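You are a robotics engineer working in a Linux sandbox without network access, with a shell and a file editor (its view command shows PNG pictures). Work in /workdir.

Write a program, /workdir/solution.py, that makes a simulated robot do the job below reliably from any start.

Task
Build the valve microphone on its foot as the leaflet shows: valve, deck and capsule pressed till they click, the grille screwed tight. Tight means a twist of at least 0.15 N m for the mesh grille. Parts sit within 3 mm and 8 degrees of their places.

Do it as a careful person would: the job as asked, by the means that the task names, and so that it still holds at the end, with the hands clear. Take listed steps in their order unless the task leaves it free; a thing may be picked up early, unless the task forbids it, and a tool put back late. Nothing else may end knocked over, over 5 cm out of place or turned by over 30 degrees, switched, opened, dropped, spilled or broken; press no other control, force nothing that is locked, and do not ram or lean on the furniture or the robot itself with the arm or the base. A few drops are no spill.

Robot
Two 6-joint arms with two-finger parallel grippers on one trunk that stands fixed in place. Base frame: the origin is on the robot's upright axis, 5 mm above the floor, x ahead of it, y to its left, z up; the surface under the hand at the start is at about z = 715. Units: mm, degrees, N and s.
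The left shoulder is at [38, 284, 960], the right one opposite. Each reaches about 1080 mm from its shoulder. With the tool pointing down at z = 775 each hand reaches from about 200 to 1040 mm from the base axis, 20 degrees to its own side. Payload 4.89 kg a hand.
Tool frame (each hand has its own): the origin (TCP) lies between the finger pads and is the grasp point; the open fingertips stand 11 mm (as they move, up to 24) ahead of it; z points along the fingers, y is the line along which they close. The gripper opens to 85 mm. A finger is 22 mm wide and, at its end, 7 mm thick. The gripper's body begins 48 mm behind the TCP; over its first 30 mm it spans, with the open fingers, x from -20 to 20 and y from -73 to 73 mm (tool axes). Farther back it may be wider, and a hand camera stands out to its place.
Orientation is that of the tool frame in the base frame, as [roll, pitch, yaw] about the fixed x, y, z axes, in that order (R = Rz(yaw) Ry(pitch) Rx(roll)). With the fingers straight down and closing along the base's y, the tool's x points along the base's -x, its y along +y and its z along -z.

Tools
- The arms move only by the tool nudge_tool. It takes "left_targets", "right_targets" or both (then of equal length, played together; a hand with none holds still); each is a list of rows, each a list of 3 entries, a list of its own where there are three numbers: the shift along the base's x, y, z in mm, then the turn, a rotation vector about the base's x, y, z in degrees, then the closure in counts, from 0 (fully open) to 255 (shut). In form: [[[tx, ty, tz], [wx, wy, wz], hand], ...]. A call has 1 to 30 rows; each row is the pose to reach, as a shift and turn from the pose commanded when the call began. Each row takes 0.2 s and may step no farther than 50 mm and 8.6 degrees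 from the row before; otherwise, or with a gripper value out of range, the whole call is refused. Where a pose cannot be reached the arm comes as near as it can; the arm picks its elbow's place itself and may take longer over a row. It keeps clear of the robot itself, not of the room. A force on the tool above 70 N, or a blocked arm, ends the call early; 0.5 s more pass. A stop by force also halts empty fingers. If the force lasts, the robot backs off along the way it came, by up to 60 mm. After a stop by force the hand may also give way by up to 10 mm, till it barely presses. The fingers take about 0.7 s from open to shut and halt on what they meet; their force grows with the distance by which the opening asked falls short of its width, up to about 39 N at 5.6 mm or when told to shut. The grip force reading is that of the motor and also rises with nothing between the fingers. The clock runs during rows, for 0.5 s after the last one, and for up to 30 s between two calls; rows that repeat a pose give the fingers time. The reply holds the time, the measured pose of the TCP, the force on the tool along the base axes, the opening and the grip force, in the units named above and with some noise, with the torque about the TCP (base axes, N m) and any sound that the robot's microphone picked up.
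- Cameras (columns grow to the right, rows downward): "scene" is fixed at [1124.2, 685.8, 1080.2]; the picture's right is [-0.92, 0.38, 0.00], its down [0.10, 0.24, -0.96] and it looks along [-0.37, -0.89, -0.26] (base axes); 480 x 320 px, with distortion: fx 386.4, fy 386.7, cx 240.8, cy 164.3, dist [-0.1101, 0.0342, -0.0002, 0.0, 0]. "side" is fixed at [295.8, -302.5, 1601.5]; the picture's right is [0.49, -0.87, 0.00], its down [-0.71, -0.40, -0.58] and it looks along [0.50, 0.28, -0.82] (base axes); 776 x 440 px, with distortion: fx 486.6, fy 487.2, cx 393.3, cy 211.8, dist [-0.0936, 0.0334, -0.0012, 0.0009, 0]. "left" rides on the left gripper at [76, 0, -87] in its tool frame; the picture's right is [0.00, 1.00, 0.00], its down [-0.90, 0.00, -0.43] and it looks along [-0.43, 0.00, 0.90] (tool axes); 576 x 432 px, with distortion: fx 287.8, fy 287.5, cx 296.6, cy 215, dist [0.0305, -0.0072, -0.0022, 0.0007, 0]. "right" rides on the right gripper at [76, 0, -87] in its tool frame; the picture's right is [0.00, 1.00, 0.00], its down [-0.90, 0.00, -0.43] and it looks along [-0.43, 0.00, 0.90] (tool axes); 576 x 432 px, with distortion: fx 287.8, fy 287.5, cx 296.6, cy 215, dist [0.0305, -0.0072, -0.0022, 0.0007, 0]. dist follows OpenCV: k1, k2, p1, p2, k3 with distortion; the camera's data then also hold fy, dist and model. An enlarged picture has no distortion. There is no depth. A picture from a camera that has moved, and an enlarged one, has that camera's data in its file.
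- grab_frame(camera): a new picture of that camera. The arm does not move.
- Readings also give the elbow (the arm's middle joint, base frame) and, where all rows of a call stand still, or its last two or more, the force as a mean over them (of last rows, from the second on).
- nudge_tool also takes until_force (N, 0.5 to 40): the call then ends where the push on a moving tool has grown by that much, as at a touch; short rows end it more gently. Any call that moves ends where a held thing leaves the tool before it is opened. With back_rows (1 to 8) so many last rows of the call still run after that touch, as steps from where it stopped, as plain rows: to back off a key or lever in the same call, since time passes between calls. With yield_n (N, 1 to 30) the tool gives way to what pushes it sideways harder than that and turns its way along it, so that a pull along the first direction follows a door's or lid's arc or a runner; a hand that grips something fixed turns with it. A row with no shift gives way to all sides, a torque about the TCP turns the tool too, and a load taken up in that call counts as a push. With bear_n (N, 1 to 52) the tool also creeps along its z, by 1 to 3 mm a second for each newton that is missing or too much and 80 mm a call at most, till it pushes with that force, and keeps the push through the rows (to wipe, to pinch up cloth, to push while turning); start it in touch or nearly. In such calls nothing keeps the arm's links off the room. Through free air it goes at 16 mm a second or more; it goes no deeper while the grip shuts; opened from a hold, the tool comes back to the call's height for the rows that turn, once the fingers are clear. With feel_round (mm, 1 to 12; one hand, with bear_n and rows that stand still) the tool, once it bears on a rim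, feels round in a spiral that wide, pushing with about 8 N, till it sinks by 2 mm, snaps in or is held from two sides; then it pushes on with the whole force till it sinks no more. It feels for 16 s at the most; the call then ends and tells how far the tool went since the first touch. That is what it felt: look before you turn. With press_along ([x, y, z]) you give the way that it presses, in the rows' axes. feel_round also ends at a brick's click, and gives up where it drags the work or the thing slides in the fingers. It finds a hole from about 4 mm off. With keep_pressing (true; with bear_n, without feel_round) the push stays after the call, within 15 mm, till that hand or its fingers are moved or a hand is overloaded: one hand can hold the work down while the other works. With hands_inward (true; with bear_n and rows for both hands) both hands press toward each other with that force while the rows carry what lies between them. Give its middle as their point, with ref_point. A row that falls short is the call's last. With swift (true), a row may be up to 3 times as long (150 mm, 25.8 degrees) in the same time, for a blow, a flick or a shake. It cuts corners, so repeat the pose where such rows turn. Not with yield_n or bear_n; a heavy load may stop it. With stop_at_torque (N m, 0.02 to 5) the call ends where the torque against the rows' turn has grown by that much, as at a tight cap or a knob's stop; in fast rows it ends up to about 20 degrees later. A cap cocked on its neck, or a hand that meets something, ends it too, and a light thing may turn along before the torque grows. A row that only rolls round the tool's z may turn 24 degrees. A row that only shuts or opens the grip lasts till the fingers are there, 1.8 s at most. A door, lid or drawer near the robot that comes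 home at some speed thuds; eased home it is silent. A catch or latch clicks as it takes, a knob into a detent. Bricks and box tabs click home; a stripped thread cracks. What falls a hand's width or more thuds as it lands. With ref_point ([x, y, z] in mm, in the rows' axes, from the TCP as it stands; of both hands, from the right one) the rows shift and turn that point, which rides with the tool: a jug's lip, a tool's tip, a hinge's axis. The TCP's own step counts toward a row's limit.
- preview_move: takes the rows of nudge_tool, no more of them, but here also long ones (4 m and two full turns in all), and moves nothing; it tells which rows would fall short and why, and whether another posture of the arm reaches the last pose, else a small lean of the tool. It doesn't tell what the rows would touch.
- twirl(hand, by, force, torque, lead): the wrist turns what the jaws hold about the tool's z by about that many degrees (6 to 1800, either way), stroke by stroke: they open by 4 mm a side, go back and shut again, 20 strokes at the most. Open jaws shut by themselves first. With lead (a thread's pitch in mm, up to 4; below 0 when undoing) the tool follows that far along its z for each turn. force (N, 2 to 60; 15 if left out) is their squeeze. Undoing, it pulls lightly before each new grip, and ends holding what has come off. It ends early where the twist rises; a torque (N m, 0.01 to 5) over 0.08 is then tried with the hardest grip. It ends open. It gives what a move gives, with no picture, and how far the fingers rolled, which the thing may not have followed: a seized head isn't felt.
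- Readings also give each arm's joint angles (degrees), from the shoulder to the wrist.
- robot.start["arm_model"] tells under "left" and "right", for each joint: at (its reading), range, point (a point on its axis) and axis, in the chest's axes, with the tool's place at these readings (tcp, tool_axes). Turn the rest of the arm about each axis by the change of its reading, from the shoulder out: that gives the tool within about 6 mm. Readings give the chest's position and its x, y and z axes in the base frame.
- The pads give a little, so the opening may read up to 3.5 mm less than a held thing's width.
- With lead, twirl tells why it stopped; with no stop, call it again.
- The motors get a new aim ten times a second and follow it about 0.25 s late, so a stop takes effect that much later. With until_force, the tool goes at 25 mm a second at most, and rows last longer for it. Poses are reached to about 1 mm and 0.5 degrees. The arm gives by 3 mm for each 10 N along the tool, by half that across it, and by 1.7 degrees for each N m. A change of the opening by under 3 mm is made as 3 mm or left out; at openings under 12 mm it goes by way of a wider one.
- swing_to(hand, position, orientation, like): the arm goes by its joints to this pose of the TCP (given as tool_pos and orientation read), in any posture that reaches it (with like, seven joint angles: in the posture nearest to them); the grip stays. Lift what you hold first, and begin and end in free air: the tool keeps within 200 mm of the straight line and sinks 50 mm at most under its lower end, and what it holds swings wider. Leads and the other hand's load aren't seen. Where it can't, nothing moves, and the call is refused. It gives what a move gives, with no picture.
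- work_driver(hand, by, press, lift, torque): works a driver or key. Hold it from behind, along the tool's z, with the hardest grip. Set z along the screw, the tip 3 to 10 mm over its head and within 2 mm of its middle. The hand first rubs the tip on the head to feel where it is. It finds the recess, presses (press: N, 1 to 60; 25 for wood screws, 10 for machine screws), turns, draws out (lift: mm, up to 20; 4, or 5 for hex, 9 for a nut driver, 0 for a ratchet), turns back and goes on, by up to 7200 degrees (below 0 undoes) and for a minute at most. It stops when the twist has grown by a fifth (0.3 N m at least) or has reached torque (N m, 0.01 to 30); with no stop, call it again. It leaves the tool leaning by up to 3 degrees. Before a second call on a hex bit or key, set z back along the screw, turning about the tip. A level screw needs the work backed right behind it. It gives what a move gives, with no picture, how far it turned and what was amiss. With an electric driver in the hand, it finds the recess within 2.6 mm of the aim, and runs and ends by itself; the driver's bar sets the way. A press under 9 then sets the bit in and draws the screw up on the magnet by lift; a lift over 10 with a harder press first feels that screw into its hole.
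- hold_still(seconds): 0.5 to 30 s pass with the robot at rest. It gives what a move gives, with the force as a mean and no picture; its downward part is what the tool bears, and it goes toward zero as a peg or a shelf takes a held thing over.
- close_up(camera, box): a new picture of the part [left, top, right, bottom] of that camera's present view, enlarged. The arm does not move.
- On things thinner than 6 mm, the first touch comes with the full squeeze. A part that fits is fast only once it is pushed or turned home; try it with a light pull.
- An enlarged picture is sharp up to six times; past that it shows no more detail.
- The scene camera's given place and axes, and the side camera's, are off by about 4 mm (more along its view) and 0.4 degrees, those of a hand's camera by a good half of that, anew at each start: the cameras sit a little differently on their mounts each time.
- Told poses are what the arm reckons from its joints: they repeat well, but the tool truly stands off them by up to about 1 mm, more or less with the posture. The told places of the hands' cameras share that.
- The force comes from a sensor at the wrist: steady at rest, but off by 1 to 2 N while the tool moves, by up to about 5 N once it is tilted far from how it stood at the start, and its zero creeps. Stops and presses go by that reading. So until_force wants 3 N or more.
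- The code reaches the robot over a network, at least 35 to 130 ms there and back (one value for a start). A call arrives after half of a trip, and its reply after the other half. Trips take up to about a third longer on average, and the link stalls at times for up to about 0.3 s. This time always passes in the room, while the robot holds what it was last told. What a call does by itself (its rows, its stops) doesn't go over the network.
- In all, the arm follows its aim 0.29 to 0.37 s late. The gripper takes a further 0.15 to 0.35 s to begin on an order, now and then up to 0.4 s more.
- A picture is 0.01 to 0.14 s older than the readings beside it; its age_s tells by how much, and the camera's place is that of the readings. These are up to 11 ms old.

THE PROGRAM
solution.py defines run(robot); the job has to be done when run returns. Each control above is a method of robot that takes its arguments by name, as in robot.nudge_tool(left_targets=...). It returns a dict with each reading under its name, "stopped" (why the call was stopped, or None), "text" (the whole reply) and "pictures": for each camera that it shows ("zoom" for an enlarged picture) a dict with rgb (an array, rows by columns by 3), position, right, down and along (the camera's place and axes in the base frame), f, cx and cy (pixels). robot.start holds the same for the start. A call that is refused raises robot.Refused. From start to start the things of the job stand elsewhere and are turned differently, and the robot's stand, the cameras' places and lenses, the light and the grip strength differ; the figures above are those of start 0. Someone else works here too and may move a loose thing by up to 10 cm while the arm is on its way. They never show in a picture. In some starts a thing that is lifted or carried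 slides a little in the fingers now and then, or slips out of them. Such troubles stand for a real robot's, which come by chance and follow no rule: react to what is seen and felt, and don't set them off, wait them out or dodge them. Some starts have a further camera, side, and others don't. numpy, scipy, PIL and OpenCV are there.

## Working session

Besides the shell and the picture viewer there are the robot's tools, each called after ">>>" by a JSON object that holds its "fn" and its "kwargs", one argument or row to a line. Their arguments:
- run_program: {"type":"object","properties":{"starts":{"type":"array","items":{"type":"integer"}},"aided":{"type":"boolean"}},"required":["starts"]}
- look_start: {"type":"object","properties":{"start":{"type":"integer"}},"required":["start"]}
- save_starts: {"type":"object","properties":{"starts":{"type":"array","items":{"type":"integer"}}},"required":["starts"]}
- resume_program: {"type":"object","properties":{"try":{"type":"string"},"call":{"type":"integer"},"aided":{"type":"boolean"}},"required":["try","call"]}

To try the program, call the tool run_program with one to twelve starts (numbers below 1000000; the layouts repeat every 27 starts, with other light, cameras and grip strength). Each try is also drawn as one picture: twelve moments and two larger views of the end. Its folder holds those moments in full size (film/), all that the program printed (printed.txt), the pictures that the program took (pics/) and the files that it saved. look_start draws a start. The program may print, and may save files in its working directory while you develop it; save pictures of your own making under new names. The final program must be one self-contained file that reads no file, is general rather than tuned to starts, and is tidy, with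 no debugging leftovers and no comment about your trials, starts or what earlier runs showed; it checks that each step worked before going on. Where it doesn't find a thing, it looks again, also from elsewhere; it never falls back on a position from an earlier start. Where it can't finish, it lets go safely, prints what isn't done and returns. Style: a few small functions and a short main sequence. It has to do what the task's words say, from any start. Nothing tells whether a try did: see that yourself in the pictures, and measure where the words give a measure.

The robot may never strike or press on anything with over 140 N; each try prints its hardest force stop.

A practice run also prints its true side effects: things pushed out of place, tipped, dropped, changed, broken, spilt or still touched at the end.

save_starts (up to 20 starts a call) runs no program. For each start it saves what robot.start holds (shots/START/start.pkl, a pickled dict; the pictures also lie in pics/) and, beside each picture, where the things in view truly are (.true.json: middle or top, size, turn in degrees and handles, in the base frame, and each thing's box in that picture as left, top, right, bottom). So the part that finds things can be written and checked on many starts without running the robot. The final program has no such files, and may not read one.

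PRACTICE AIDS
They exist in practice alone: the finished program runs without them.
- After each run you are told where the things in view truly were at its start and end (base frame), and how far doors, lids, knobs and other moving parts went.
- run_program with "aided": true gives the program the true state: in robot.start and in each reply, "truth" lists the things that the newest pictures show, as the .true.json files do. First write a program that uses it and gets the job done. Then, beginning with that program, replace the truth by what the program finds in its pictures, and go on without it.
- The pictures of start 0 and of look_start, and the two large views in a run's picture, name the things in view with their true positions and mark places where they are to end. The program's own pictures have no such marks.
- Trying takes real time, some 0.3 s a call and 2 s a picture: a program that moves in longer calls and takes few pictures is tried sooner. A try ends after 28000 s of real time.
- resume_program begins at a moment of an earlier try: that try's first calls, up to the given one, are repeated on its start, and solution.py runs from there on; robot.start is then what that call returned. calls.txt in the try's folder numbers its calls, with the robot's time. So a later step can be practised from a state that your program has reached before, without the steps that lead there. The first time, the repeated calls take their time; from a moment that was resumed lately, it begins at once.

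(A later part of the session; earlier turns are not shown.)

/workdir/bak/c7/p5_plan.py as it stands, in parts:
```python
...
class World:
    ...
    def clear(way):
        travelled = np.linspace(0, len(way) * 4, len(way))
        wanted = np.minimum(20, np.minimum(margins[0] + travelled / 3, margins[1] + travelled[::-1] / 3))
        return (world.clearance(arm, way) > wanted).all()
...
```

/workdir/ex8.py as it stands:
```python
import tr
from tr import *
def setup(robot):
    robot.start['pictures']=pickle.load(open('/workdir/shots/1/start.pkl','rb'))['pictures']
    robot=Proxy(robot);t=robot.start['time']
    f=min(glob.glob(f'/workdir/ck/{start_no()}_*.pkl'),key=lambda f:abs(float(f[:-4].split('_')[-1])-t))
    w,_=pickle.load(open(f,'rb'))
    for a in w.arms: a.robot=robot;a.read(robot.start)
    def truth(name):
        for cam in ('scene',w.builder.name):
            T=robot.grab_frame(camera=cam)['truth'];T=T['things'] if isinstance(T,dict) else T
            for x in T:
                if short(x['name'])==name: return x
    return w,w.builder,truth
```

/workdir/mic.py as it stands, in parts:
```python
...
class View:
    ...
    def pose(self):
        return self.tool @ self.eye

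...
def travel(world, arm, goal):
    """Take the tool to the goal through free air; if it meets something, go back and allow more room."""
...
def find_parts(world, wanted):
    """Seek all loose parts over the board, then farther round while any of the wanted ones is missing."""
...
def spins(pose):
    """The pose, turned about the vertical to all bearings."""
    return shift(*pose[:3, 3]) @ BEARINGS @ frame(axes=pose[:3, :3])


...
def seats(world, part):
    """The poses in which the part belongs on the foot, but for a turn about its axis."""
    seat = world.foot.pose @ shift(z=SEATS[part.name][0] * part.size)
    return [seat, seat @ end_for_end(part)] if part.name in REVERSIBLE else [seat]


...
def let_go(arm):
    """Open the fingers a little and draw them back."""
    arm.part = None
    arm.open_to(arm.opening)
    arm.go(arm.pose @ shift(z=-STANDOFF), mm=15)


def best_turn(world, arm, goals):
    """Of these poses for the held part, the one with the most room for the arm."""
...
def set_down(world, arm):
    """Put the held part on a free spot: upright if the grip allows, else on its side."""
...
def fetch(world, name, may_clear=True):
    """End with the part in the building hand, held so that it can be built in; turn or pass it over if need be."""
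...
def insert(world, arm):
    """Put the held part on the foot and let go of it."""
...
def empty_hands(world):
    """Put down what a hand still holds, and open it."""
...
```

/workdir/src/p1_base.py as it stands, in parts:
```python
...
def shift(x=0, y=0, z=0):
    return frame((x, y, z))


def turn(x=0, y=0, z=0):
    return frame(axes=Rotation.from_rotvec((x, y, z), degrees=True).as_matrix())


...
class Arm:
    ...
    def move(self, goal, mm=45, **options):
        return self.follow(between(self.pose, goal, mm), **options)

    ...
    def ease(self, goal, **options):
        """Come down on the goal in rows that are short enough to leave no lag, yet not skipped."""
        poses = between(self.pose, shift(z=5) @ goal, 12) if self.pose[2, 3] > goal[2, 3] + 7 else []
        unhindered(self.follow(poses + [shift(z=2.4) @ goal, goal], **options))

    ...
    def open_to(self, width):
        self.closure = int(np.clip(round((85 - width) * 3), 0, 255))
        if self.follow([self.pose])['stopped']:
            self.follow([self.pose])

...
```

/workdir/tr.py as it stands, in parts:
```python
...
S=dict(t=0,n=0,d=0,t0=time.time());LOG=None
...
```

>>> {"fn": "resume_program", "kwargs": {
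  "try": "071_start43",
  "call": 531,
  "aided": true
}}

```text
start 43: the program ran to its end; ended at 1231 s after 264 calls; force stops 0; side effects: none; picture: runs/074_start43/film.png
truly, at the start (base frame, mm): transformer can middle [966.0, -396.0, 751.0], turned -92.0 degrees; round circuit card middle [1040.0, -279.0, 735.0], turned -41.0 degrees; trim ring middle [639.0, -115.0, 733.0], turned 122.0 degrees; body tube middle [557.0, -308.0, 751.0], turned -93.0 degrees; foam windscreen middle [683.0, -360.0, 765.0], turned -173.0 degrees; miniature valve middle [910.0, -257.0, 762.0], turned 177.0 degrees; capsule deck middle [852.0, -129.0, 737.0], turned -121.0 degrees; microphone capsule middle [1043.0, -152.0, 738.0], turned -12.0 degrees; mesh grille middle [572.0, -222.0, 753.0], turned 168.0 degrees; coiled lead middle [396.0, -620.0, 1138.0], turned -93.0 degrees; yellow duster middle [477.0, -415.0, 746.0], its own corners [[383.0, -411.0, 729.0], [489.0, -402.0, 729.0], [569.0, -487.0, 729.0], [392.0, -476.0, 729.0]], 30% lying open
truly, at the end (base frame, mm): trim ring middle [807.0, -251.0, 788.0], turned -149.0 degrees; body tube middle [807.0, -251.0, 833.0], turned 10.0 degrees; foam windscreen middle [807.0, -252.0, 913.0], turned -137.0 degrees; mesh grille middle [807.0, -251.0, 898.0], turned 169.0 degrees; microphone foot middle [807.0, -251.0, 805.0], turned 176.0 degrees; microphone job board middle [806.0, -277.0, 734.0], turned 177.0 degrees; capsule holder middle [904.0, -359.0, 745.0], turned 177.0 degrees; microphone leaflet middle [845.0, -595.0, 861.0], turned 178.0 degrees; yellow duster middle [477.0, -415.0, 746.0], its own corners [[383.0, -411.0, 729.0], [489.0, -402.0, 729.0], [569.0, -487.0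, 729.0], [392.0, -476.0, 729.0]], 30% lying open
0 1 tilt 7 [ 1.  1. 37.] t0 h32.1 f3.1 w-7.8 [ 1.  0. 32.] t1 h32.3 f0.6 w-1.8 [ 1. -1. 25.] t1 h9.9 f9.4 w-0.2 [1. 0. 3.] t1 [1. 0. 0.] t0
0 2 tilt 0 [ 1.  0. 40.] t0 h27.4 f58.6 w0.3 [-0.  0. 28.] t0 h27.5 f0.0 w0.6 [1. 1. 0.] t0 h10.0 f0.1 w0.6 [1. 1. 0.] t0 [1. 1. 0.] t0
1 1 tilt 8 [-2.  0. 39.] t0 h28.1 f44.7 w-1.0 [-1.  0. 28.] t0 h28.3 f0.1 w-2.1 [ 1. -1.  0.] t0 h23.4 f0.0 w-2.1 [1. 0. 0.] t3 [ 1. -1.  0.] t0
1 2 tilt 15 [ 1.  1. 39.] t0 h27.5 f58.8 w-0.2 [ 2.  1. 27.] t0 h27.6 f0.0 w1.4 [-0.  0.  0.] t0 h9.6 f0.1 w1.4 [1. 0. 0.] t0 [1. 0. 0.] t0
2 1 tilt 15 [-1.  1. 40.] t1 h27.4 f57.6 w-0.5 [-1.  1. 28.] t1 h27.3 f0.0 w-1.8 [2. 0. 0.] t0 h16.8 f0.7 w-1.8 [-0.  1.  0.] t2 [1. 1. 0.] t0
2 2 tilt 1 [-1.  0. 40.] t0 h27.8 f58.4 w-0.5 [-1.  1. 28.] t0 h27.5 f0.1 w1.4 [2. 0. 0.] t0 h14.8 f0.1 w1.4 [-0.  0.  0.] t1 [-0.  0.  0.] t0
3 1 tilt 8 [-1.  0. 39.] t0 h27.8 f58.0 w0.3 [-1.  0. 28.] t0 h27.9 f12.1 w0.3 [-1.  0. 28.] t0 h23.8 f12.5 w0.3 [-1.  0. 24.] t1 [ 2. -1.  0.] t0
3 2 tilt 8 [-1.  1. 39.] t1 h27.9 f58.7 w-0.2 [-1.  1. 29.] t1 h28.1 f0.1 w1.4 [ 1. -1.  0.] t0 h9.7 f0.1 w1.4 [1. 0. 0.] t0 [1. 0. 0.] t0
4 1 tilt 22 [ 1.  1. 40.] t0 h27.3 f59.1 w-0.2 [ 1.  0. 28.] t0 h27.2 f0.0 w-1.8 [ 1. -1.  0.] t0 h17.1 f0.7 w-1.8 [1. 0. 0.] t0 [1. 1. 0.] t0
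4 2 tilt 22 [ 1.  1. 39.] t0 h28.0 f58.5 w0.3 [ 1.  1. 28.] t0 h28.0 f0.1 w1.4 [ 1. -1.  0.] t0 h9.5 f0.0 w1.4 [ 1. -1.  0.] t0 [ 1. -1.  0.] t0
```

```bash
cd /workdir && cat > solution.py <<'EOF'
import sys;sys.path.insert(0,'/workdir')
from ex8 import *
def run(robot):
    w,arm,truth=setup(robot)
    def get():
        for a in range(3):
            w.uses.clear()
            try: fetch(w,'foam');break
            except Trouble as e: print('!',e);empty_hands(w);find_parts(w,['foam'])
    for k,(off,tilt) in enumerate([((0,0),(0,0)),((0,2),(0,0)),((0,-2),(0,0)),((2,0),(0,0)),((-2,0),(0,0))]):
      for var in (1,0):
        get()
        part=arm.part;seat0=seats(w,part)[0]
        seat=best_turn(w,arm,list(spins(seat0)));home=seat0[:3,3]+UP*part.height/2
        def st(): t=truth('foam');return '%s t%s'%((t['centre']-home).round(0),t['tilt'])
        tool=lambda a:shift(z=a)@seat@inv(arm.held)@shift(*off)@turn(*tilt)
        h=lambda:'h%.1f f%.1f w%.1f'%((arm.pose-tool(0))[2,3],S['last'][arm.name+'_finger_force'],arm.width-2*part.radius)
        travel(w,arm,tool(60));arm.ease(tool(39));out=['tilt %.0f'%np.degrees(np.arccos(-arm.pose[2,2])),st()]
        arm.part=None
        arm.move(tool(27.5),mm=2.5,until_force=4);out+=[h(),st()]
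        if var:
            arm.open_to(2*part.radius+(-2 if var==1 else 1));out+=[h(),st()];arm.move(tool(10),mm=2.5,until_force=4);out+=[h(),st()]
        let_go(arm);out.append(st());print(k,var,*out,flush=True)
        part.pose=seat
        if truth('foam')['tilt']>5: find_parts(w,['foam'])
        get();set_down(w,arm)
EOF
```

```text
(no output)
```

>>> {"fn": "resume_program", "kwargs": {
  "try": "071_start28",
  "call": 453,
  "aided": true
}}

```text
start 28: the program crashed; ended at 2137 s after 1021 calls; force stops 0; side effects: none; picture: runs/075_start28/film.png
truly, at the start (base frame, mm): transformer can middle [813.0, 196.0, 737.0], turned -18.0 degrees; round circuit card middle [833.0, -7.0, 745.0], turned 118.0 degrees; trim ring middle [636.0, 220.0, 731.0], turned -92.0 degrees; body tube middle [629.0, 13.0, 779.0], turned -67.0 degrees; foam windscreen middle [574.0, 105.0, 752.0], turned 130.0 degrees; miniature valve middle [934.0, 96.0, 761.0], turned -178.0 degrees; capsule deck middle [958.0, -66.0, 735.0], turned 86.0 degrees; microphone capsule middle [919.0, 234.0, 736.0], turned 61.0 degrees; mesh grille middle [659.0, 106.0, 763.0], turned -98.0 degrees; coiled lead middle [454.0, -313.0, 1136.0], turned -88.0 degrees; yellow duster middle [514.0, -102.0, 744.0], its own corners [[420.0, -107.0, 727.0], [525.0, -87.0, 727.0], [613.0, -164.0, 727.0], [436.0, -170.0, 727.0]], 30% lying open; microphone foot middle [827.0, 92.0, 804.0], turned -178.0 degrees; microphone job board middle [828.0, 67.0, 732.0], turned -178.0 degrees
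truly, at the end (base frame, mm): transformer can middle [829.0, 91.0, 798.0], turned 67.0 degrees; round circuit card middle [828.0, 91.0, 816.0], turned 1.0 degrees; trim ring middle [828.0, 92.0, 786.0], turned -117.0 degrees; body tube middle [828.0, 91.0, 832.0], turned -67.0 degrees; foam windscreen middle [832.0, 88.0, 929.0], turned -105.0 degrees; miniature valve middle [828.0, 91.0, 834.0], turned -153.0 degrees; capsule deck middle [828.0, 92.0, 872.0], turned -178.0 degrees; microphone capsule middle [828.0, 92.0, 883.0], turned 59.0 degrees; mesh grille middle [828.0, 92.0, 898.0], turned -33.0 degrees; yellow duster middle [514.0, -102.0, 744.0], its own corners [[420.0, -107.0, 727.0], [525.0, -87.0, 727.0], [613.0, -164.0, 727.0], [436.0, -170.0, 727.0]], 30% lying open; microphone foot middle [828.0, 92.0, 804.0], turned -178.0 degrees; microphone job board middle [829.0, 67.0, 732.0], turned -178.0 degrees
0 1 tilt 0 [-1.  0. 38.] t0 h28.0 f9.1 w-5.8 [-1.  0. 28.] t1 h27.3 f0.1 w-1.7 [ 0. -1. -1.] t0 h15.5 f0.4 w-1.5 [ 0.  0. -1.] t0 [ 0.  0. -1.] t0
0 0 tilt 0 [-1. -1. 38.] t0 h30.8 f2.2 w-7.7 [-1. -1. 31.] t2 [ 1.  0. -1.] t0
1 1 tilt 0 [-2.  1. 39.] t0 h30.2 f2.1 w-7.7 [-2.  0. 31.] t2 h30.2 f0.1 w-1.7 [ 1.  0. -1.] t0 h23.2 f0.2 w-1.7 [ 0.  0. -0.] t3 [ 0.  0. -1.] t0
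1 0 tilt 0 [-2.  1. 38.] t0 h32.1 f2.8 w-7.7 [-2.  1. 31.] t1 [-5. -1. 16.] t14
2 1 tilt 0 [ 0. -2. 38.] t0 h31.1 f2.4 w-7.7 [ 0. -2. 31.] t1 h31.0 f0.8 w-1.5 [ 0. -2. 22.] t3 h9.4 f4.1 w-0.5 [ 0. -1.  3.] t3 [ 0. -1. -1.] t0
2 0 tilt 0 [ 1. -2. 38.] t0 h31.7 f2.4 w-7.7 [ 1. -1. 31.] t1 [ 4. -4. 16.] t14
! the foam is not where it was
! the foam is not where it was
! the foam is not where it was
Traceback (most recent call last):
  File "solution.py", line 26, in run
    get();set_down(w,arm)
          ~~~~~~~~^^^^^^^
  File "/workdir/mic.py", line 1439, in set_down
    for tilts in (*rests(part), (180,)):
                   ~~~~~^^^^^^
  File "/workdir/mic.py", line 1296, in rests
    side = 65 if part.name == 'card' else 90
                 ^^^^^^^^^
AttributeError: 'NoneType' object has no attribute 'name'
```

```bash
cd /workdir && ls runs/075_start28/ | head; tail -30 runs/075_start28/log.txt | cut -c1-150; ls runs/075_start28/dbg | tail -12; cat src/p6_find.py
```

```text
calls.txt
dbg
film
film.png
log.txt
pics
printed.txt
solution.py
 241 1099.5  fit#70 pick foam 1 0.82 [ 0.29 -0.18 -0.04] [-1.12 -0.25  0.  ] sw 0.14
 241 1099.5  fit#72 pick foam 3 0.78 [-0.01 -0.11  0.47] [-1.02 -0.15  0.  ] sw -0.12
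 249 1115.1  > l {'until_force': 3} [667.7, -8.5, 777.1] F [-0.8, 0.2, 1.1] M [-0.05, -0.11, -0.01] w 57.6 stopped in row 8 (left hand): the force on 
 256 1129.0  fit#74 examine foam 2 0.89 [-0.42 -0.41 -0.11] [-0.04 -0.05  0.  ] sw 0.15
 256 1129.0  fit#76 examine foam 2 0.24 [-0.07 -1.47  8.82] [-1.19  0.38 -0.  ] sw 2.94
 256 1129.0  fit#78 examine foam 2 0.88 [ 0.   -0.01  0.02] [-0.  0.  0.] sw 0.15
 259 1134.1  fit#79 pick foam 1 0.87 [ 0.07  0.06 -0.08] [ 0. -0. -0.] sw 0.07
 259 1134.1  fit#81 pick foam 3 0.88 [0.04 0.02 0.02] [ 0. -0.  0.] sw 0.10
 268 1148.7  > l {'until_force': 4} [828.6, 90.2, 957.0] F [-0.7, -0.3, 1.5] M [0.04, -0.14, -0.02] w 49.7 stopped in row 5 (left hand): the force on 
 283 1171.2  fit#83 examine foam 2 0.82 [-0.09 -0.59 -0.53] [ 0.02 -0.03  0.  ] sw -0.31
 283 1171.2  fit#85 examine foam 2 0.19 [-1.15  0.29  7.42] [2.25 1.78 0.  ] sw 2.24
 283 1171.2  fit#87 examine foam 2 0.82 [0.01 0.01 0.01] [ 0. -0. -0.] sw -0.32
 286 1178.3  fit#88 pick foam 1 0.82 [-0.19  0.23 -0.07] [-0.  0. -0.] sw -0.31
 286 1178.3  fit#90 pick foam 3 0.81 [-0.03  0.14 -0.29] [-0. -0. -0.] sw -0.19
 294 1195.6  > l {'until_force': 3} [668.3, -7.9, 777.1] F [-0.7, 0.2, 0.4] M [-0.03, -0.14, -0.03] w 57.6 stopped in row 9 (left hand): the force on 
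 301 1209.2  fit#92 examine foam 2 0.89 [0.35 0.25 0.2 ] [-0.21 -0.31  0.  ] sw -0.02
 301 1209.2  fit#94 examine foam 2 0.30 [ 0.42 -0.73  4.52] [-1.31  0.63 -0.  ] sw 0.70
 301 1209.2  fit#96 examine foam 2 0.88 [ 0.   -0.01  0.02] [-0.  0. -0.] sw -0.02
 304 1214.6  fit#97 pick foam 1 0.88 [0.2  0.16 0.09] [ 0. -0. -0.] sw 0.04
 304 1214.6  fit#99 pick foam 3 0.85 [0.13 0.08 0.17] [-0. -0. -0.] sw -0.02
 313 1229.2  > l {'until_force': 4} [829.3, 90.3, 957.4] F [-0.8, 0.0, 0.7] M [0.02, -0.1, 0.01] w 49.7 stopped in row 5 (left hand): the force on th
 494 1467.4  fit#101 examine foam 2 0.16 [-0.39  0.03 -0.37] [ 2.5  -1.64  0.  ] sw 1.49
 494 1467.4  fit#103 examine foam 2 0.20 [-0.76  0.49 -1.38] [2.29 2.67 0.  ] sw 0.54
 494 1467.4  fit#105 examine foam 2 0.26 [-0.03 -0.24 -3.4 ] [ 0.79 -0.15  0.  ] sw -0.49
 672 1706.9  fit#107 examine foam 2 0.15 [-0.34 -0.02  0.81] [ 2.37 -1.46  0.  ] sw 1.44
 672 1706.9  fit#109 examine foam 2 0.22 [-0.85  0.43 -1.71] [2.24 2.93 0.  ] sw 0.35
 672 1706.9  fit#111 examine foam 2 0.24 [ 0.04 -0.11 -3.2 ] [ 0.49 -0.29  0.  ] sw -0.34
 850 1946.9  fit#113 examine foam 2 0.17 [-0.27  0.08  0.87] [ 2.66 -1.16  0.  ] sw 1.96
 850 1946.9  fit#115 examine foam 2 0.22 [-0.81  0.58 -1.53] [2.35 3.08 0.  ] sw 0.70
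 850 1946.9  fit#117 examine foam 2 0.25 [ 0.24  0.09 -2.69] [ 0.37 -0.05  0.  ] sw 0.28
106_examine_foam.jpg
107_examine_foam.jpg
108_examine_foam.jpg
109_examine_foam.jpg
110_examine_foam.jpg
111_examine_foam.jpg
112_examine_foam.jpg
113_examine_foam.jpg
114_examine_foam.jpg
115_examine_foam.jpg
116_examine_foam.jpg
117_examine_foam.jpg


# ---------------------------------------------------------------- finding things

UPRIGHT = [turn()]
LEANING = [turn(z=angle) @ turn(y=tilt) for tilt in (15, 30, 162) for angle in range(0, 360, 45)]
TOPPLED = [turn(y=180)] + [turn(z=angle) @ turn(y=90) for angle in range(0, 360, 24)]

# Hue, how far it may be off, and the least and the most saturation.
COLOURS = {'can': (18, 18, 0.4, 1), 'card': (120, 45, 0.2, 1), 'capsule': (220, 25, 0.4, 1), 'deck': (42, 17, 0.25, 1),
           'ring': (0, 16, 0.45, 1), 'foam': (22, 18, 0.55, 1), 'tube': (35, 25, 0.1, 0.6), 'grille': (25, 35, 0, 0.7),
           'valve': (0, 180, 0, 0.4), 'holder': (0, 180, 0, 0.4)}


def grid(half, spacing):
    """Level shifts in a square."""
    steps = np.arange(-half, half + 1e-6, spacing)
    return np.stack(np.meshgrid(steps, steps, [0]), -1).reshape(-1, 3)


def placed(part, pose):
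    part = copy.copy(part)
    part.pose = pose
    return part


def slide(part, views, moves=np.zeros((1, 3)), hiders=()):
    """The part after the move with which it matches the views best.

    Its score tells how well its edges match on average, its evidence how many of them match.
    """
    total, count = np.zeros(len(moves)), 0
    for view in views:
        if view.shows(view.pixels(apply(inv(view.pose), part.middle[None])))[0]:
            edges = visible_edges(part, view, hiders, most=170 if len(moves) > 20 else 999)
            if len(edges) > 10:
                total, count = total + view.match(part.pose, edges, moves), count + len(edges)
    part = placed(part, shift(*moves[total.argmax()]) @ part.pose)
    part.score, part.evidence = total.max() / (count + 80), total.max() - 0.25 * count
    return part


def best(parts, count):
    return sorted(parts, key=lambda part: -part.score)[:count]


def spun(part, views, hiders=(), stride=6):
    """A part with two rods or holes, turned about its axis to match the views."""
    part = copy.copy(part)
    part.spin_known = True
    return max((slide(placed(part, part.pose @ turn(z=angle)), views, grid(1.5, 1.5), hiders)
                for angle in range(0, 180, stride)), key=lambda fit: fit.evidence)


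def likely_feet(views, places):
    """Fits of the foot, of any size, near these places, the likeliest first."""
    moves, feet = np.vstack([grid(40, 3.2) + UP * z for z in (-5, 3)]), []
    for foot in best([slide(placed(foot, frame(place)), views, moves)
                      for foot in [Part('foot', size) for size in (0.94, 1, 1.06)] for place in places], 12):
        foot = spun(foot, views)
        locate(foot, views, [5, 5, 8, 0.1, 0.1, 8, 4], width=85, reaches=(4, 3, 2, 1.4, 1, 0.7))
        pose = foot.pose @ shift(z=-foot.swell * foot.height / 200)
        feet.append(slide(Part('foot', foot.size * (1 + foot.swell / 100), pose), views))
    return best([foot for foot in feet
                 if not any(norm(foot.middle - rival.middle) < 10 and rival.score > foot.score for rival in feet)], 6)


def find_board(foot, views):
    """The pose of the middle of the board under the foot, and half its length and width."""
    distances = np.arange(70, 330)
    rim = np.array([((x, y, 0), (0, 1, 0)) for x in (-6, 0) for y in range(-80, 81, 5)], float)
    lines = np.array([sum(view.match(pose @ shift(150), rim, np.outer(distances - 150, pose[:3, 0])) for view in views)
                      for pose in (foot.pose @ turn(z=angle) for angle in range(360))]).reshape(4, 90, -1)
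    angle = lines.max(2).sum(0).argmax()
    ahead, back = distances[lines[:, angle].argmax(1)].reshape(2, 2)
    half = (ahead + back) / 2
    return foot.pose @ turn(z=angle) @ shift(*(ahead - back) / 2) @ turn(z=90 * half.argmax()), np.sort(half)[::-1]


def hue_share(part, views):
    """How much of the part's surface shows the colour that it should have."""
    hue, tolerance, least, most = COLOURS[part.name]
    samples = []
    for view in views:
        pixels = view.pixels(apply(inv(view.pose) @ part.pose, part.rim * (0.9, 0.9, 0.96) + UP * 0.02 * part.height))
        u, v = pixels[view.shows(pixels)].astype(int).T
        samples += list(view.rgb[v, u])
    h, s, _ = cv2.cvtColor(np.float32([samples + [(0, 0, 0)]]) / 255, cv2.COLOR_RGB2HSV)[0].T
    return np.mean((abs((h - hue + 180) % 360 - 180) <= tolerance) & (s >= least) & (s <= most))


def guesses(world, part, views, places, postures, moves):
    """For each place and posture, the best match of the part as it would rest nearby."""
    foot, others = world.foot, world.others(part)
    for place in places:
        spots = place + moves
        spots[:, 2] = world.level(spots) + 14 * (norm((spots - foot.middle)[:, :2], axis=1) < foot.radius)
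        for other in others:
            spots = spots[norm((spots - other.middle)[:, :2], axis=1) > (25 if other is foot else other.radius + 5)]
        for posture in postures if len(spots) else ():
            pose = frame(axes=world.board[0][:3, :3]) @ posture @ shift(z=-part.height / 2)
            pose = shift(*place[:2], world.table - apply(pose, part.rim)[:, 2].min()) @ pose
            yield slide(placed(part, pose), views, spots - (*place[:2], world.table), others if len(places) < 5 else ())


def likeliest(world, part, views, places, postures):
    """Seek the part in these postures round the places, then in all postures where it seems to be."""
    rough = best(guesses(world, part, views, places, postures, grid(49, 2.8)), 3)
    near = [guess.middle for guess in rough if guess.score > 0.8 * rough[0].score] or places[:1]
    postures = UPRIGHT + LEANING + TOPPLED + [turn(z=12) @ posture for posture in TOPPLED[1:]]
    fits = best(guesses(world, part, views, near, postures, grid(16, 2)), 8)
    if part.name == world.to_do[0]:
        fits.append(slide(placed(part, seats(world, part)[0]), views, np.outer(np.arange(0, 100, 1.5), UP), [world.foot]))
    for fit in fits:
        locate(fit, views, [4, 4, 3, 8, 8, 0.01, 0.3], fit.pose[:3, :3], world.others(part), reaches=(2, 1.3, 0.8, 0.5))
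    fits = [slide(fit, views, hiders=world.others(part)) for fit in fits]
    for fit in fits:
        fit.score += 0.3 * min(hue_share(fit, views), 0.4)
    return max(fits, key=lambda fit: (fit.score > best(fits, 1)[0].score - 0.04, fit.evidence))


def recognise(world, names, views, places):
    """Seek these parts round the places, and enter those that are found."""
    for postures, enough in ((UPRIGHT, 0.55), (UPRIGHT + LEANING[8:16:2] + TOPPLED, 0.45)):
        def seek(name):
            return likeliest(world, Part(name, world.size), views, places, postures)
        fits = [seek(name) for name in names if name not in world.parts]
        while fits and best(fits, 1)[0].score > enough:
            fit, *fits = best(fits, len(fits))
            if any(norm((fit.middle - other.middle)[:2]) < other.radius for other in world.others(fit)[1:]):
                fits.append(seek(fit.name))
            else:
                world.parts[fit.name] = fit
```

```bash
cd /workdir && cat src/p7_survey.py src/p5_plan.py; cat ed.py
```

```text
# ---------------------------------------------------------------- the survey

def scan(world, arm, spread=50):
    """Measure what the hand's camera sees, by two small moves toward the other arm and upward."""
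    start, views = arm.pose, [arm.look()]
    across = start[:3, 1] * np.sign(start[:3, 1] @ (-0.5, -arm.side, 0))
    for move in (across, across / 2 - 0.9 * (start @ arm.eye)[:3, 1]):
        arm.go(shift(*move * spread) @ start)
        views.append(arm.look())
    world.scans.append(Scan(views, world.arms))
    arm.go(start)


def redraw(world):
    """Map what the scans show besides the known parts."""
    for seen, part in itertools.product(world.scans, world.parts.values()):
        seen.points = seen.points[part.distance(seen.points) > 30]
    points = cloud(world.scans)
    if world.board is None:
        world.table = table_height(points)
    world.clutter = Clutter(points, world.table, world.scans)


def map_bench(world):
    """Look round with the wrists alone, before the arms are moved through unknown space."""
    for arm in world.arms:
        home = arm.joints
        looks = [(*home[:3], home[1] + home[2] + raised, 90 + inward, -rolled)
                 for raised, inward, rolled in ((0, 0, 0), (22, 10, 20), (45, 42, 35))]
        for _ in visit(world, arm, chain(arm.side, np.array(looks))[0]):
            scan(world, arm)
        travel(world, arm, chain(arm.side, home)[0])
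    redraw(world)


def map_towers(world):
    """Let the arm with more room look at what towers over the bench, before and after the other arm draws back."""
    towers = world.clutter.towers
    gaps = np.array([norm(towers - chain(arm.side, arm.joints)[1][2][1][:2], axis=1) for arm in world.arms])
    arm, tower = world.arms[gaps.min(1).argmax()], np.r_[towers[gaps.min(0).argmin()], 1200]
    for count in (2, 3):
        for _ in visit(world, arm, viewpoints(world, arm, tower, (480, 560, 640), count, (70, 85), (0,), 90)):
            scan(world, arm, 65)
        redraw(world)
        for each in (arm, world.partner(arm)):
            park(world, each, tower)


def park(world, arm, point):
    """Draw the arm back to where it has room, and is out of the other arm's way to the point."""
    poses = np.array([frame((x, arm.side * y, z)) @ DOWN for x in (260, 320, 400, 480) for y in range(50, 501, 50)
                      for z in (1100, 1200) if norm((x, y) - arm_base(1)[:2]) > 255])
    joints, way = joints_for(arm.side, poses), np.linspace(arm_base(-arm.side), point, 30)[:, None, :2]
    merit = (6 * np.minimum(world.clearance(arm, joints, ignore=SIDES), 80)
             + np.minimum(norm(poses[:, :2, 3] - way, axis=2).min(0), 500)
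             - 0.2 * norm(poses[:, :3, 3] - arm.pose[:3, 3], axis=1) - np.nan_to_num(abs(joints - arm.joints)[:, 0]))
    if not any(norm(np.concatenate(difference(arm.pose, pose))) < 5 for pose in poses[merit > merit.max() - 40]):
        next(visit(world, arm, poses[np.argsort(-merit)[:12]]), None)


def views_of(world, arm, point, radius, distances, count, room=35):
    """Enlarged pictures of what lies round a point, from several sides."""
    return [arm.look(point, radius) for _ in visit(world, arm, viewpoints(world, arm, point, distances, count, room=room))]


def find_foot(world):
    """Find the foot, choose the arm that builds on it, and measure the foot and that arm's camera together."""
    views = [seen.view for seen in world.scans if seen.view.pose[2, 2] < -0.5]
    places = grid(480, 80) + (780, 0, world.table + 14)
    for foot in likely_feet(views, places[abs(places[:, 0] - 780) < 250]):
        for arm in world.arms:
            park(world, arm, foot.middle)
        arm = max(world.arms, key=lambda arm: len(viewpoints(world, arm, foot.middle, [290], 999)) + 6 * arm.side)
        views = views_of(world, arm, foot.middle, 100, [290], 4)
        if len(views) > 2 and locate(foot, views, [5, 5, 5, 0.01, 0.01, 3, 0.01], width=85, slack=15, reaches=(2, 1)):
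            foot = spun(foot, views)
            eye = arm.eye
            for _ in range(2):
                foot, support = calibrate_on_foot(arm, foot, views)
            if support > 0.6:
                world.parts['foot'], world.builder, world.size = foot, arm, foot.size
                return
            arm.eye = eye
    raise Trouble('the foot was not found')


def seek_foot(world, arm):
    """Find the foot again after it has been moved."""
    foot = world.foot
    views = views_of(world, arm, foot.middle, 190, [400], 3)
    moves = grid(130, 2.6)
    moves[:, 2] = world.level(foot.middle + moves) - foot.pose[2, 3]
    foot = spun(slide(foot, views, moves), views)
    views = views_of(world, arm, foot.middle, foot.reach + 10, (290, 340), 3)
    locate(foot, views, [5, 5, 2, 0.01, 0.01, 3, 0.01], width=arm.width, slack=8, reaches=(2, 1))
    foot = spun(foot, views)
    if locate(foot, views, [2, 2, 1, 0.01, 0.01, 3, 0.01], width=arm.width) < 0.45:
        raise Trouble('the foot was not found again')
    world.parts['foot'] = foot


def find_parts(world, wanted):
    """Seek all loose parts over the board, then farther round while any of the wanted ones is missing."""
    foot, builder, views = world.foot, world.builder, []
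    middle = world.board[0] if world.board else foot.pose
    rounds = [(builder, [(-140, 0, 0), (150, 0, 0)], 3, 200),
              (builder, [(-260, -150, 0), (-260, 150, 0), (280, 150, 0), (280, -150, 0)], 2, 400),
              (world.partner(builder), [(-200, 0, 0), (200, 0, 0)], 3, 400)]
    last_seen = [world.parts[name].middle for name in wanted if name in world.parts]
    for arm, spots, count, margin in rounds:
        park(world, world.partner(arm), foot.middle)
        for spot in [*apply(middle, np.array(spots)), *last_seen[:not views]]:
            views += [arm.look_closely() for _ in visit(world, arm, viewpoints(world, arm, spot, [400], count))]
        if world.board is None:
            world.board, world.table = find_board(foot, views), foot.pose[2, 3] - BOARD_THICKNESS
        places, known, world.parts = foot.pose[:3, 3] + grid(600, 100), world.parts, {'foot': foot}
        recognise(world, world.to_do + ['holder'], views, places[world.beyond_board(places) < margin])
        missing = [name for name in wanted if name not in world.parts]
        world.parts = {**known, **world.parts}
        if not missing:
            break
    redraw(world)
    return not missing


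def survey(world):
    for arm in world.arms:
        calibrate_by_pads(arm)
    map_bench(world)
    if len(world.clutter.towers):
        map_towers(world)
    find_foot(world)
    find_parts(world, SEATS)
    pose, half = world.board
    known = [*apply(pose, grid(1, 2) * (*half, 0)), *(part.middle for part in world.parts.values())]
    world.ground = cv2.convexHull(np.float32(known)[:, :2].copy())


# ---------------------------------------------------------------- keeping clear

LINK_RADII = (56, 61, 44, 46, 46, 46)
MAST_PLACE, MAST_RADIUS = (-55, 0), 25
BOARD_THICKNESS = 12


def robot_balls(side, joints, width, load=None):
    """Centres and radii of the balls that make up an arm, with the points of a load in its tool frame."""
    poses, links = chain(side, joints)
    hand = hand_balls(round(width))
    if load is not None:
        hand = np.vstack([hand, np.c_[load, np.zeros(len(load))]])
    centres, radii = [apply(poses, hand[:, :3])], [hand[:, 3]]
    for ends, radius, count in zip(links, LINK_RADII, (12, 4, 15, 6, 5, 5)):
        centres.append(np.linspace(*ends, count, axis=-2))
        radii.append(np.full(count, radius))
    return np.concatenate(centres, -2), np.concatenate(radii)


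def thinned(radii):
    """The indices of all large balls, and of some of the small ones."""
    return np.flatnonzero((radii > 12) | (np.arange(len(radii)) % 7 == 0))


class World:
    """What is known of the bench: its height, the board, the parts and whatever else stands there."""

    def __init__(self, arms):
        self.arms, self.parts, self.scans, self.mishaps, self.uses = arms, {}, [], [], collections.Counter()
        self.table, self.board, self.clutter, self.margin = 850, None, None, 0
        self.builder = self.size = self.ground = None

    @property
    def foot(self):
        return self.parts['foot']

    @property
    def to_do(self):
        return list(SEATS)[len(self.foot.built) if self.parts else 0:]

    def partner(self, arm):
        return self.arms[arm is self.arms[0]]

    def others(self, part):
        """The other parts, beginning with the foot."""
        return [other for other in self.parts.values() if other.name != part.name]

    def beyond_board(self, points):
        pose, half = self.board
        return norm(np.maximum(abs(apply(inv(pose), points)[..., :2]) - half, 0), axis=-1)

    def level(self, points):
        """The height of the table or the board under the points."""
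        return self.table + BOARD_THICKNESS * (self.beyond_board(points) == 0)

    def floor(self, points):
        """Distance from the table top and the board."""
        height = points[..., 2] - self.table
        if self.board is None:
            return height
        beyond, above = self.beyond_board(points), height - BOARD_THICKNESS
        return np.minimum(height, np.where(above > 0, np.hypot(beyond, above), np.where(beyond > 0, beyond, above)))

    def clearance(self, arm, joints, width=None, ignore=()):
        """The least distance from the arm and its load, at these joint angles, to anything else.

        With a width it is the room for close work with that opening: the load is left out, and
        distances count the more, the better the thing's place is known.
        """
        reachable, close = ~np.isnan(joints).any(-1), width is not None
        width, load = (width, None) if close else (arm.width, arm.load)
        centres, radii = robot_balls(arm.side, joints[reachable], width, load)
        exact, rough = (np.where(radii < 4, 5, 2), 0.4) if close else (np.ones(len(radii)), 1)
        gaps = (self.floor(centres) - radii) * exact
        gaps = np.minimum(gaps, norm(centres[..., :2] - MAST_PLACE, axis=-1) - MAST_RADIUS - radii)
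        if self.clutter:
            gaps = np.minimum(gaps, (self.clutter.distance(centres) - radii - self.margin) * rough - close)
        for part in self.parts.values():
            if part.name not in ignore and part is not arm.part:
                near = np.nonzero(norm(centres - part.middle, axis=-1) < part.reach + radii + 30)
                gap = (part.distance(centres[near]) - radii[near[1]]) * (exact[near[1]] if part.name == 'foot' else 1)
                gaps[near] = np.minimum(gaps[near], gap)
        for other in self.arms:
            if other is not arm and other.name not in ignore:
                theirs, sizes = robot_balls(other.side, other.joints, other.width, other.load)
                theirs, sizes = theirs[thinned(sizes)], sizes[thinned(sizes)]
                for k in thinned(radii):
                    gaps[:, k] = np.minimum(gaps[:, k], (cdist(centres[:, k], theirs) - sizes).min(1) - radii[k] - 40)
        result = np.full(reachable.shape, -99.0)
        result[reachable] = gaps.min(-1)
        return result


def joint_line(start, goal):
    return np.linspace(start, goal, int(abs(goal - start) @ (1, 1, 0.7, 0.4, 0.4, 0.2) / 2) + 2)


def detour(arm, pose, k, random):
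    """The k-th try at a pose by which to leave or reach this one: above it, anywhere round it, or drawn in."""
    if k <= 5:
        return shift(z=40 * k) @ pose
    out = (pose[:3, 3] - arm_base(arm.side)) * (1, 1, 0)
    move = random.normal(size=3) * 12 * (k % 10) if k % 3 else unit(out) * random.uniform(260, 450) - out
    return shift(*move + UP * random.uniform(0, 200)) @ pose


def route(world, arm, goal):
    """Joint angles along a clear way to the goal pose: straight, or over things, or by a detour."""
    start, end = arm.joints, joints_for(arm.side, goal, leeway=4)
    if np.isnan(end).any():
        raise NoWay('a pose is out of reach')
    margins = world.clearance(arm, np.array([start, end])) - 1
    random = np.random.default_rng(0)
    for k in range(300):
        detours = [detour(arm, pose, k, random) for pose in (arm.pose, goal)]
        corners = [start, *(q for q in joints_for(arm.side, np.array(detours)) if k and not np.isnan(q).any()), end]
        way = np.vstack([joint_line(a, b) for a, b in zip(corners, corners[1:])])
        gained = 1.3 * np.arange(len(way))
        wanted = np.minimum(20 - k / 22, np.minimum(margins[0] + gained, margins[1] + gained[::-1]))
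        if all((world.clearance(arm, way[::n]) > wanted[::n]).all() for n in (7, 1)):
            return way
    raise NoWay('no clear way for the %s arm' % arm.name)


def travel(world, arm, goal):
    """Take the tool to the goal through free air; if it meets something, go back and allow more room."""
    way = route(world, arm, goal)
    fine = chain(arm.side, np.vstack([np.linspace(a, b, 4)[1:] for a, b in zip(way, way[1:])]))[0]
    rows = [arm.pose]
    for pose, following in zip(fine, fine[1:]):
        move, rotation = difference(rows[-1], following)
        if norm(move) > 42 or norm(rotation) > 8:
            rows.append(pose)
    reply = arm.follow(rows[1:] + [goal, goal])
    if re.search('blocked|force', reply['stopped'] or ''):
        reached = np.argmin([norm(np.concatenate(difference(row, arm.pose))) for row in rows])
        arm.follow(rows[max(reached - 1, 0)::-1])
        world.margin += 10
    unhindered(reply)


def visit(world, arm, poses):
    """Go to each of the poses to which there is a way."""
    for pose in poses:
        with contextlib.suppress(NoWay):
            travel(world, arm, pose)
            yield pose


def viewpoints(world, arm, point, distances, count, pitches=(-12, 0, 12), leans=(0, 12, 24, 36), room=35):
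    """Tool poses from which the hand's camera sees the point, from sides that differ as much as they can."""
    sideways = unit(np.cross(point - arm_base(arm.side), UP))
    fan = [turn(z=angle)[:3, :3] @ sideways * lean for lean in leans for angle in (0, 50, -50)[:3 if lean > 20 else 1]]
    axes = (np.array([turn(*lean) for lean in fan])[:, None, None]
            @ np.array([turn(z=yaw) for yaw in range(-135, 136, 15)])[:, None]
            @ np.array([turn(y=-pitch) @ DOWN for pitch in pitches])).reshape(-1, 4, 4)
    sight = arm.eye[:3, :3] @ unit(np.array([0, -0.2, 1]))
    poses = np.vstack([shift(*point) @ axes @ shift(*-arm.eye[:3, 3] - d * sight) for d in distances])
    ways = poses[:, :3, :3] @ sight
    usable = (ways[:, 2] < -0.8) | (min(pitches) > 45)
    usable[usable] = world.clearance(arm, joints_for(arm.side, poses[usable])) > room
    poses, ways, chosen = poses[usable], ways[usable], []
    marks = np.c_[ways, 0.25 * poses[:, :3, 0]]
    gaps = 1 - norm(ways - ways.sum(0) / max(len(ways), 1), axis=1)
    for _ in range(min(count, len(poses))):
        distance = norm(marks - marks[gaps.argmax()], axis=1)
        chosen.append(poses[gaps.argmax()])
        gaps = distance if len(chosen) == 1 else np.minimum(gaps, distance)
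    return chosen
def sub(f,a,b):
    f='/workdir/src/'+[x for x in __import__('os').listdir('/workdir/src') if x.startswith(f)][0] if len(f)<4 else f
    s=open(f).read();assert s.count(a)==1,(f,s.count(a),a);open(f,'w').write(s.replace(a,b))
def put(f,name,text):
    "replace a top-level def or class by text"
    import re
    f='/workdir/src/'+[x for x in __import__('os').listdir('/workdir/src') if x.startswith(f)][0]
    s=open(f).read();m=re.search(r'^(def|class) %s\b.*?(?=\n\n\n|\Z)'%name,s,re.S|re.M);assert m,name
    rest=s[m.end():]
    open(f,'w').write((s[:m.start()]+text.strip('\n')+(rest or '\n')) if text else s[:m.start()]+rest[3:] if rest else s[:m.start()-2])
```

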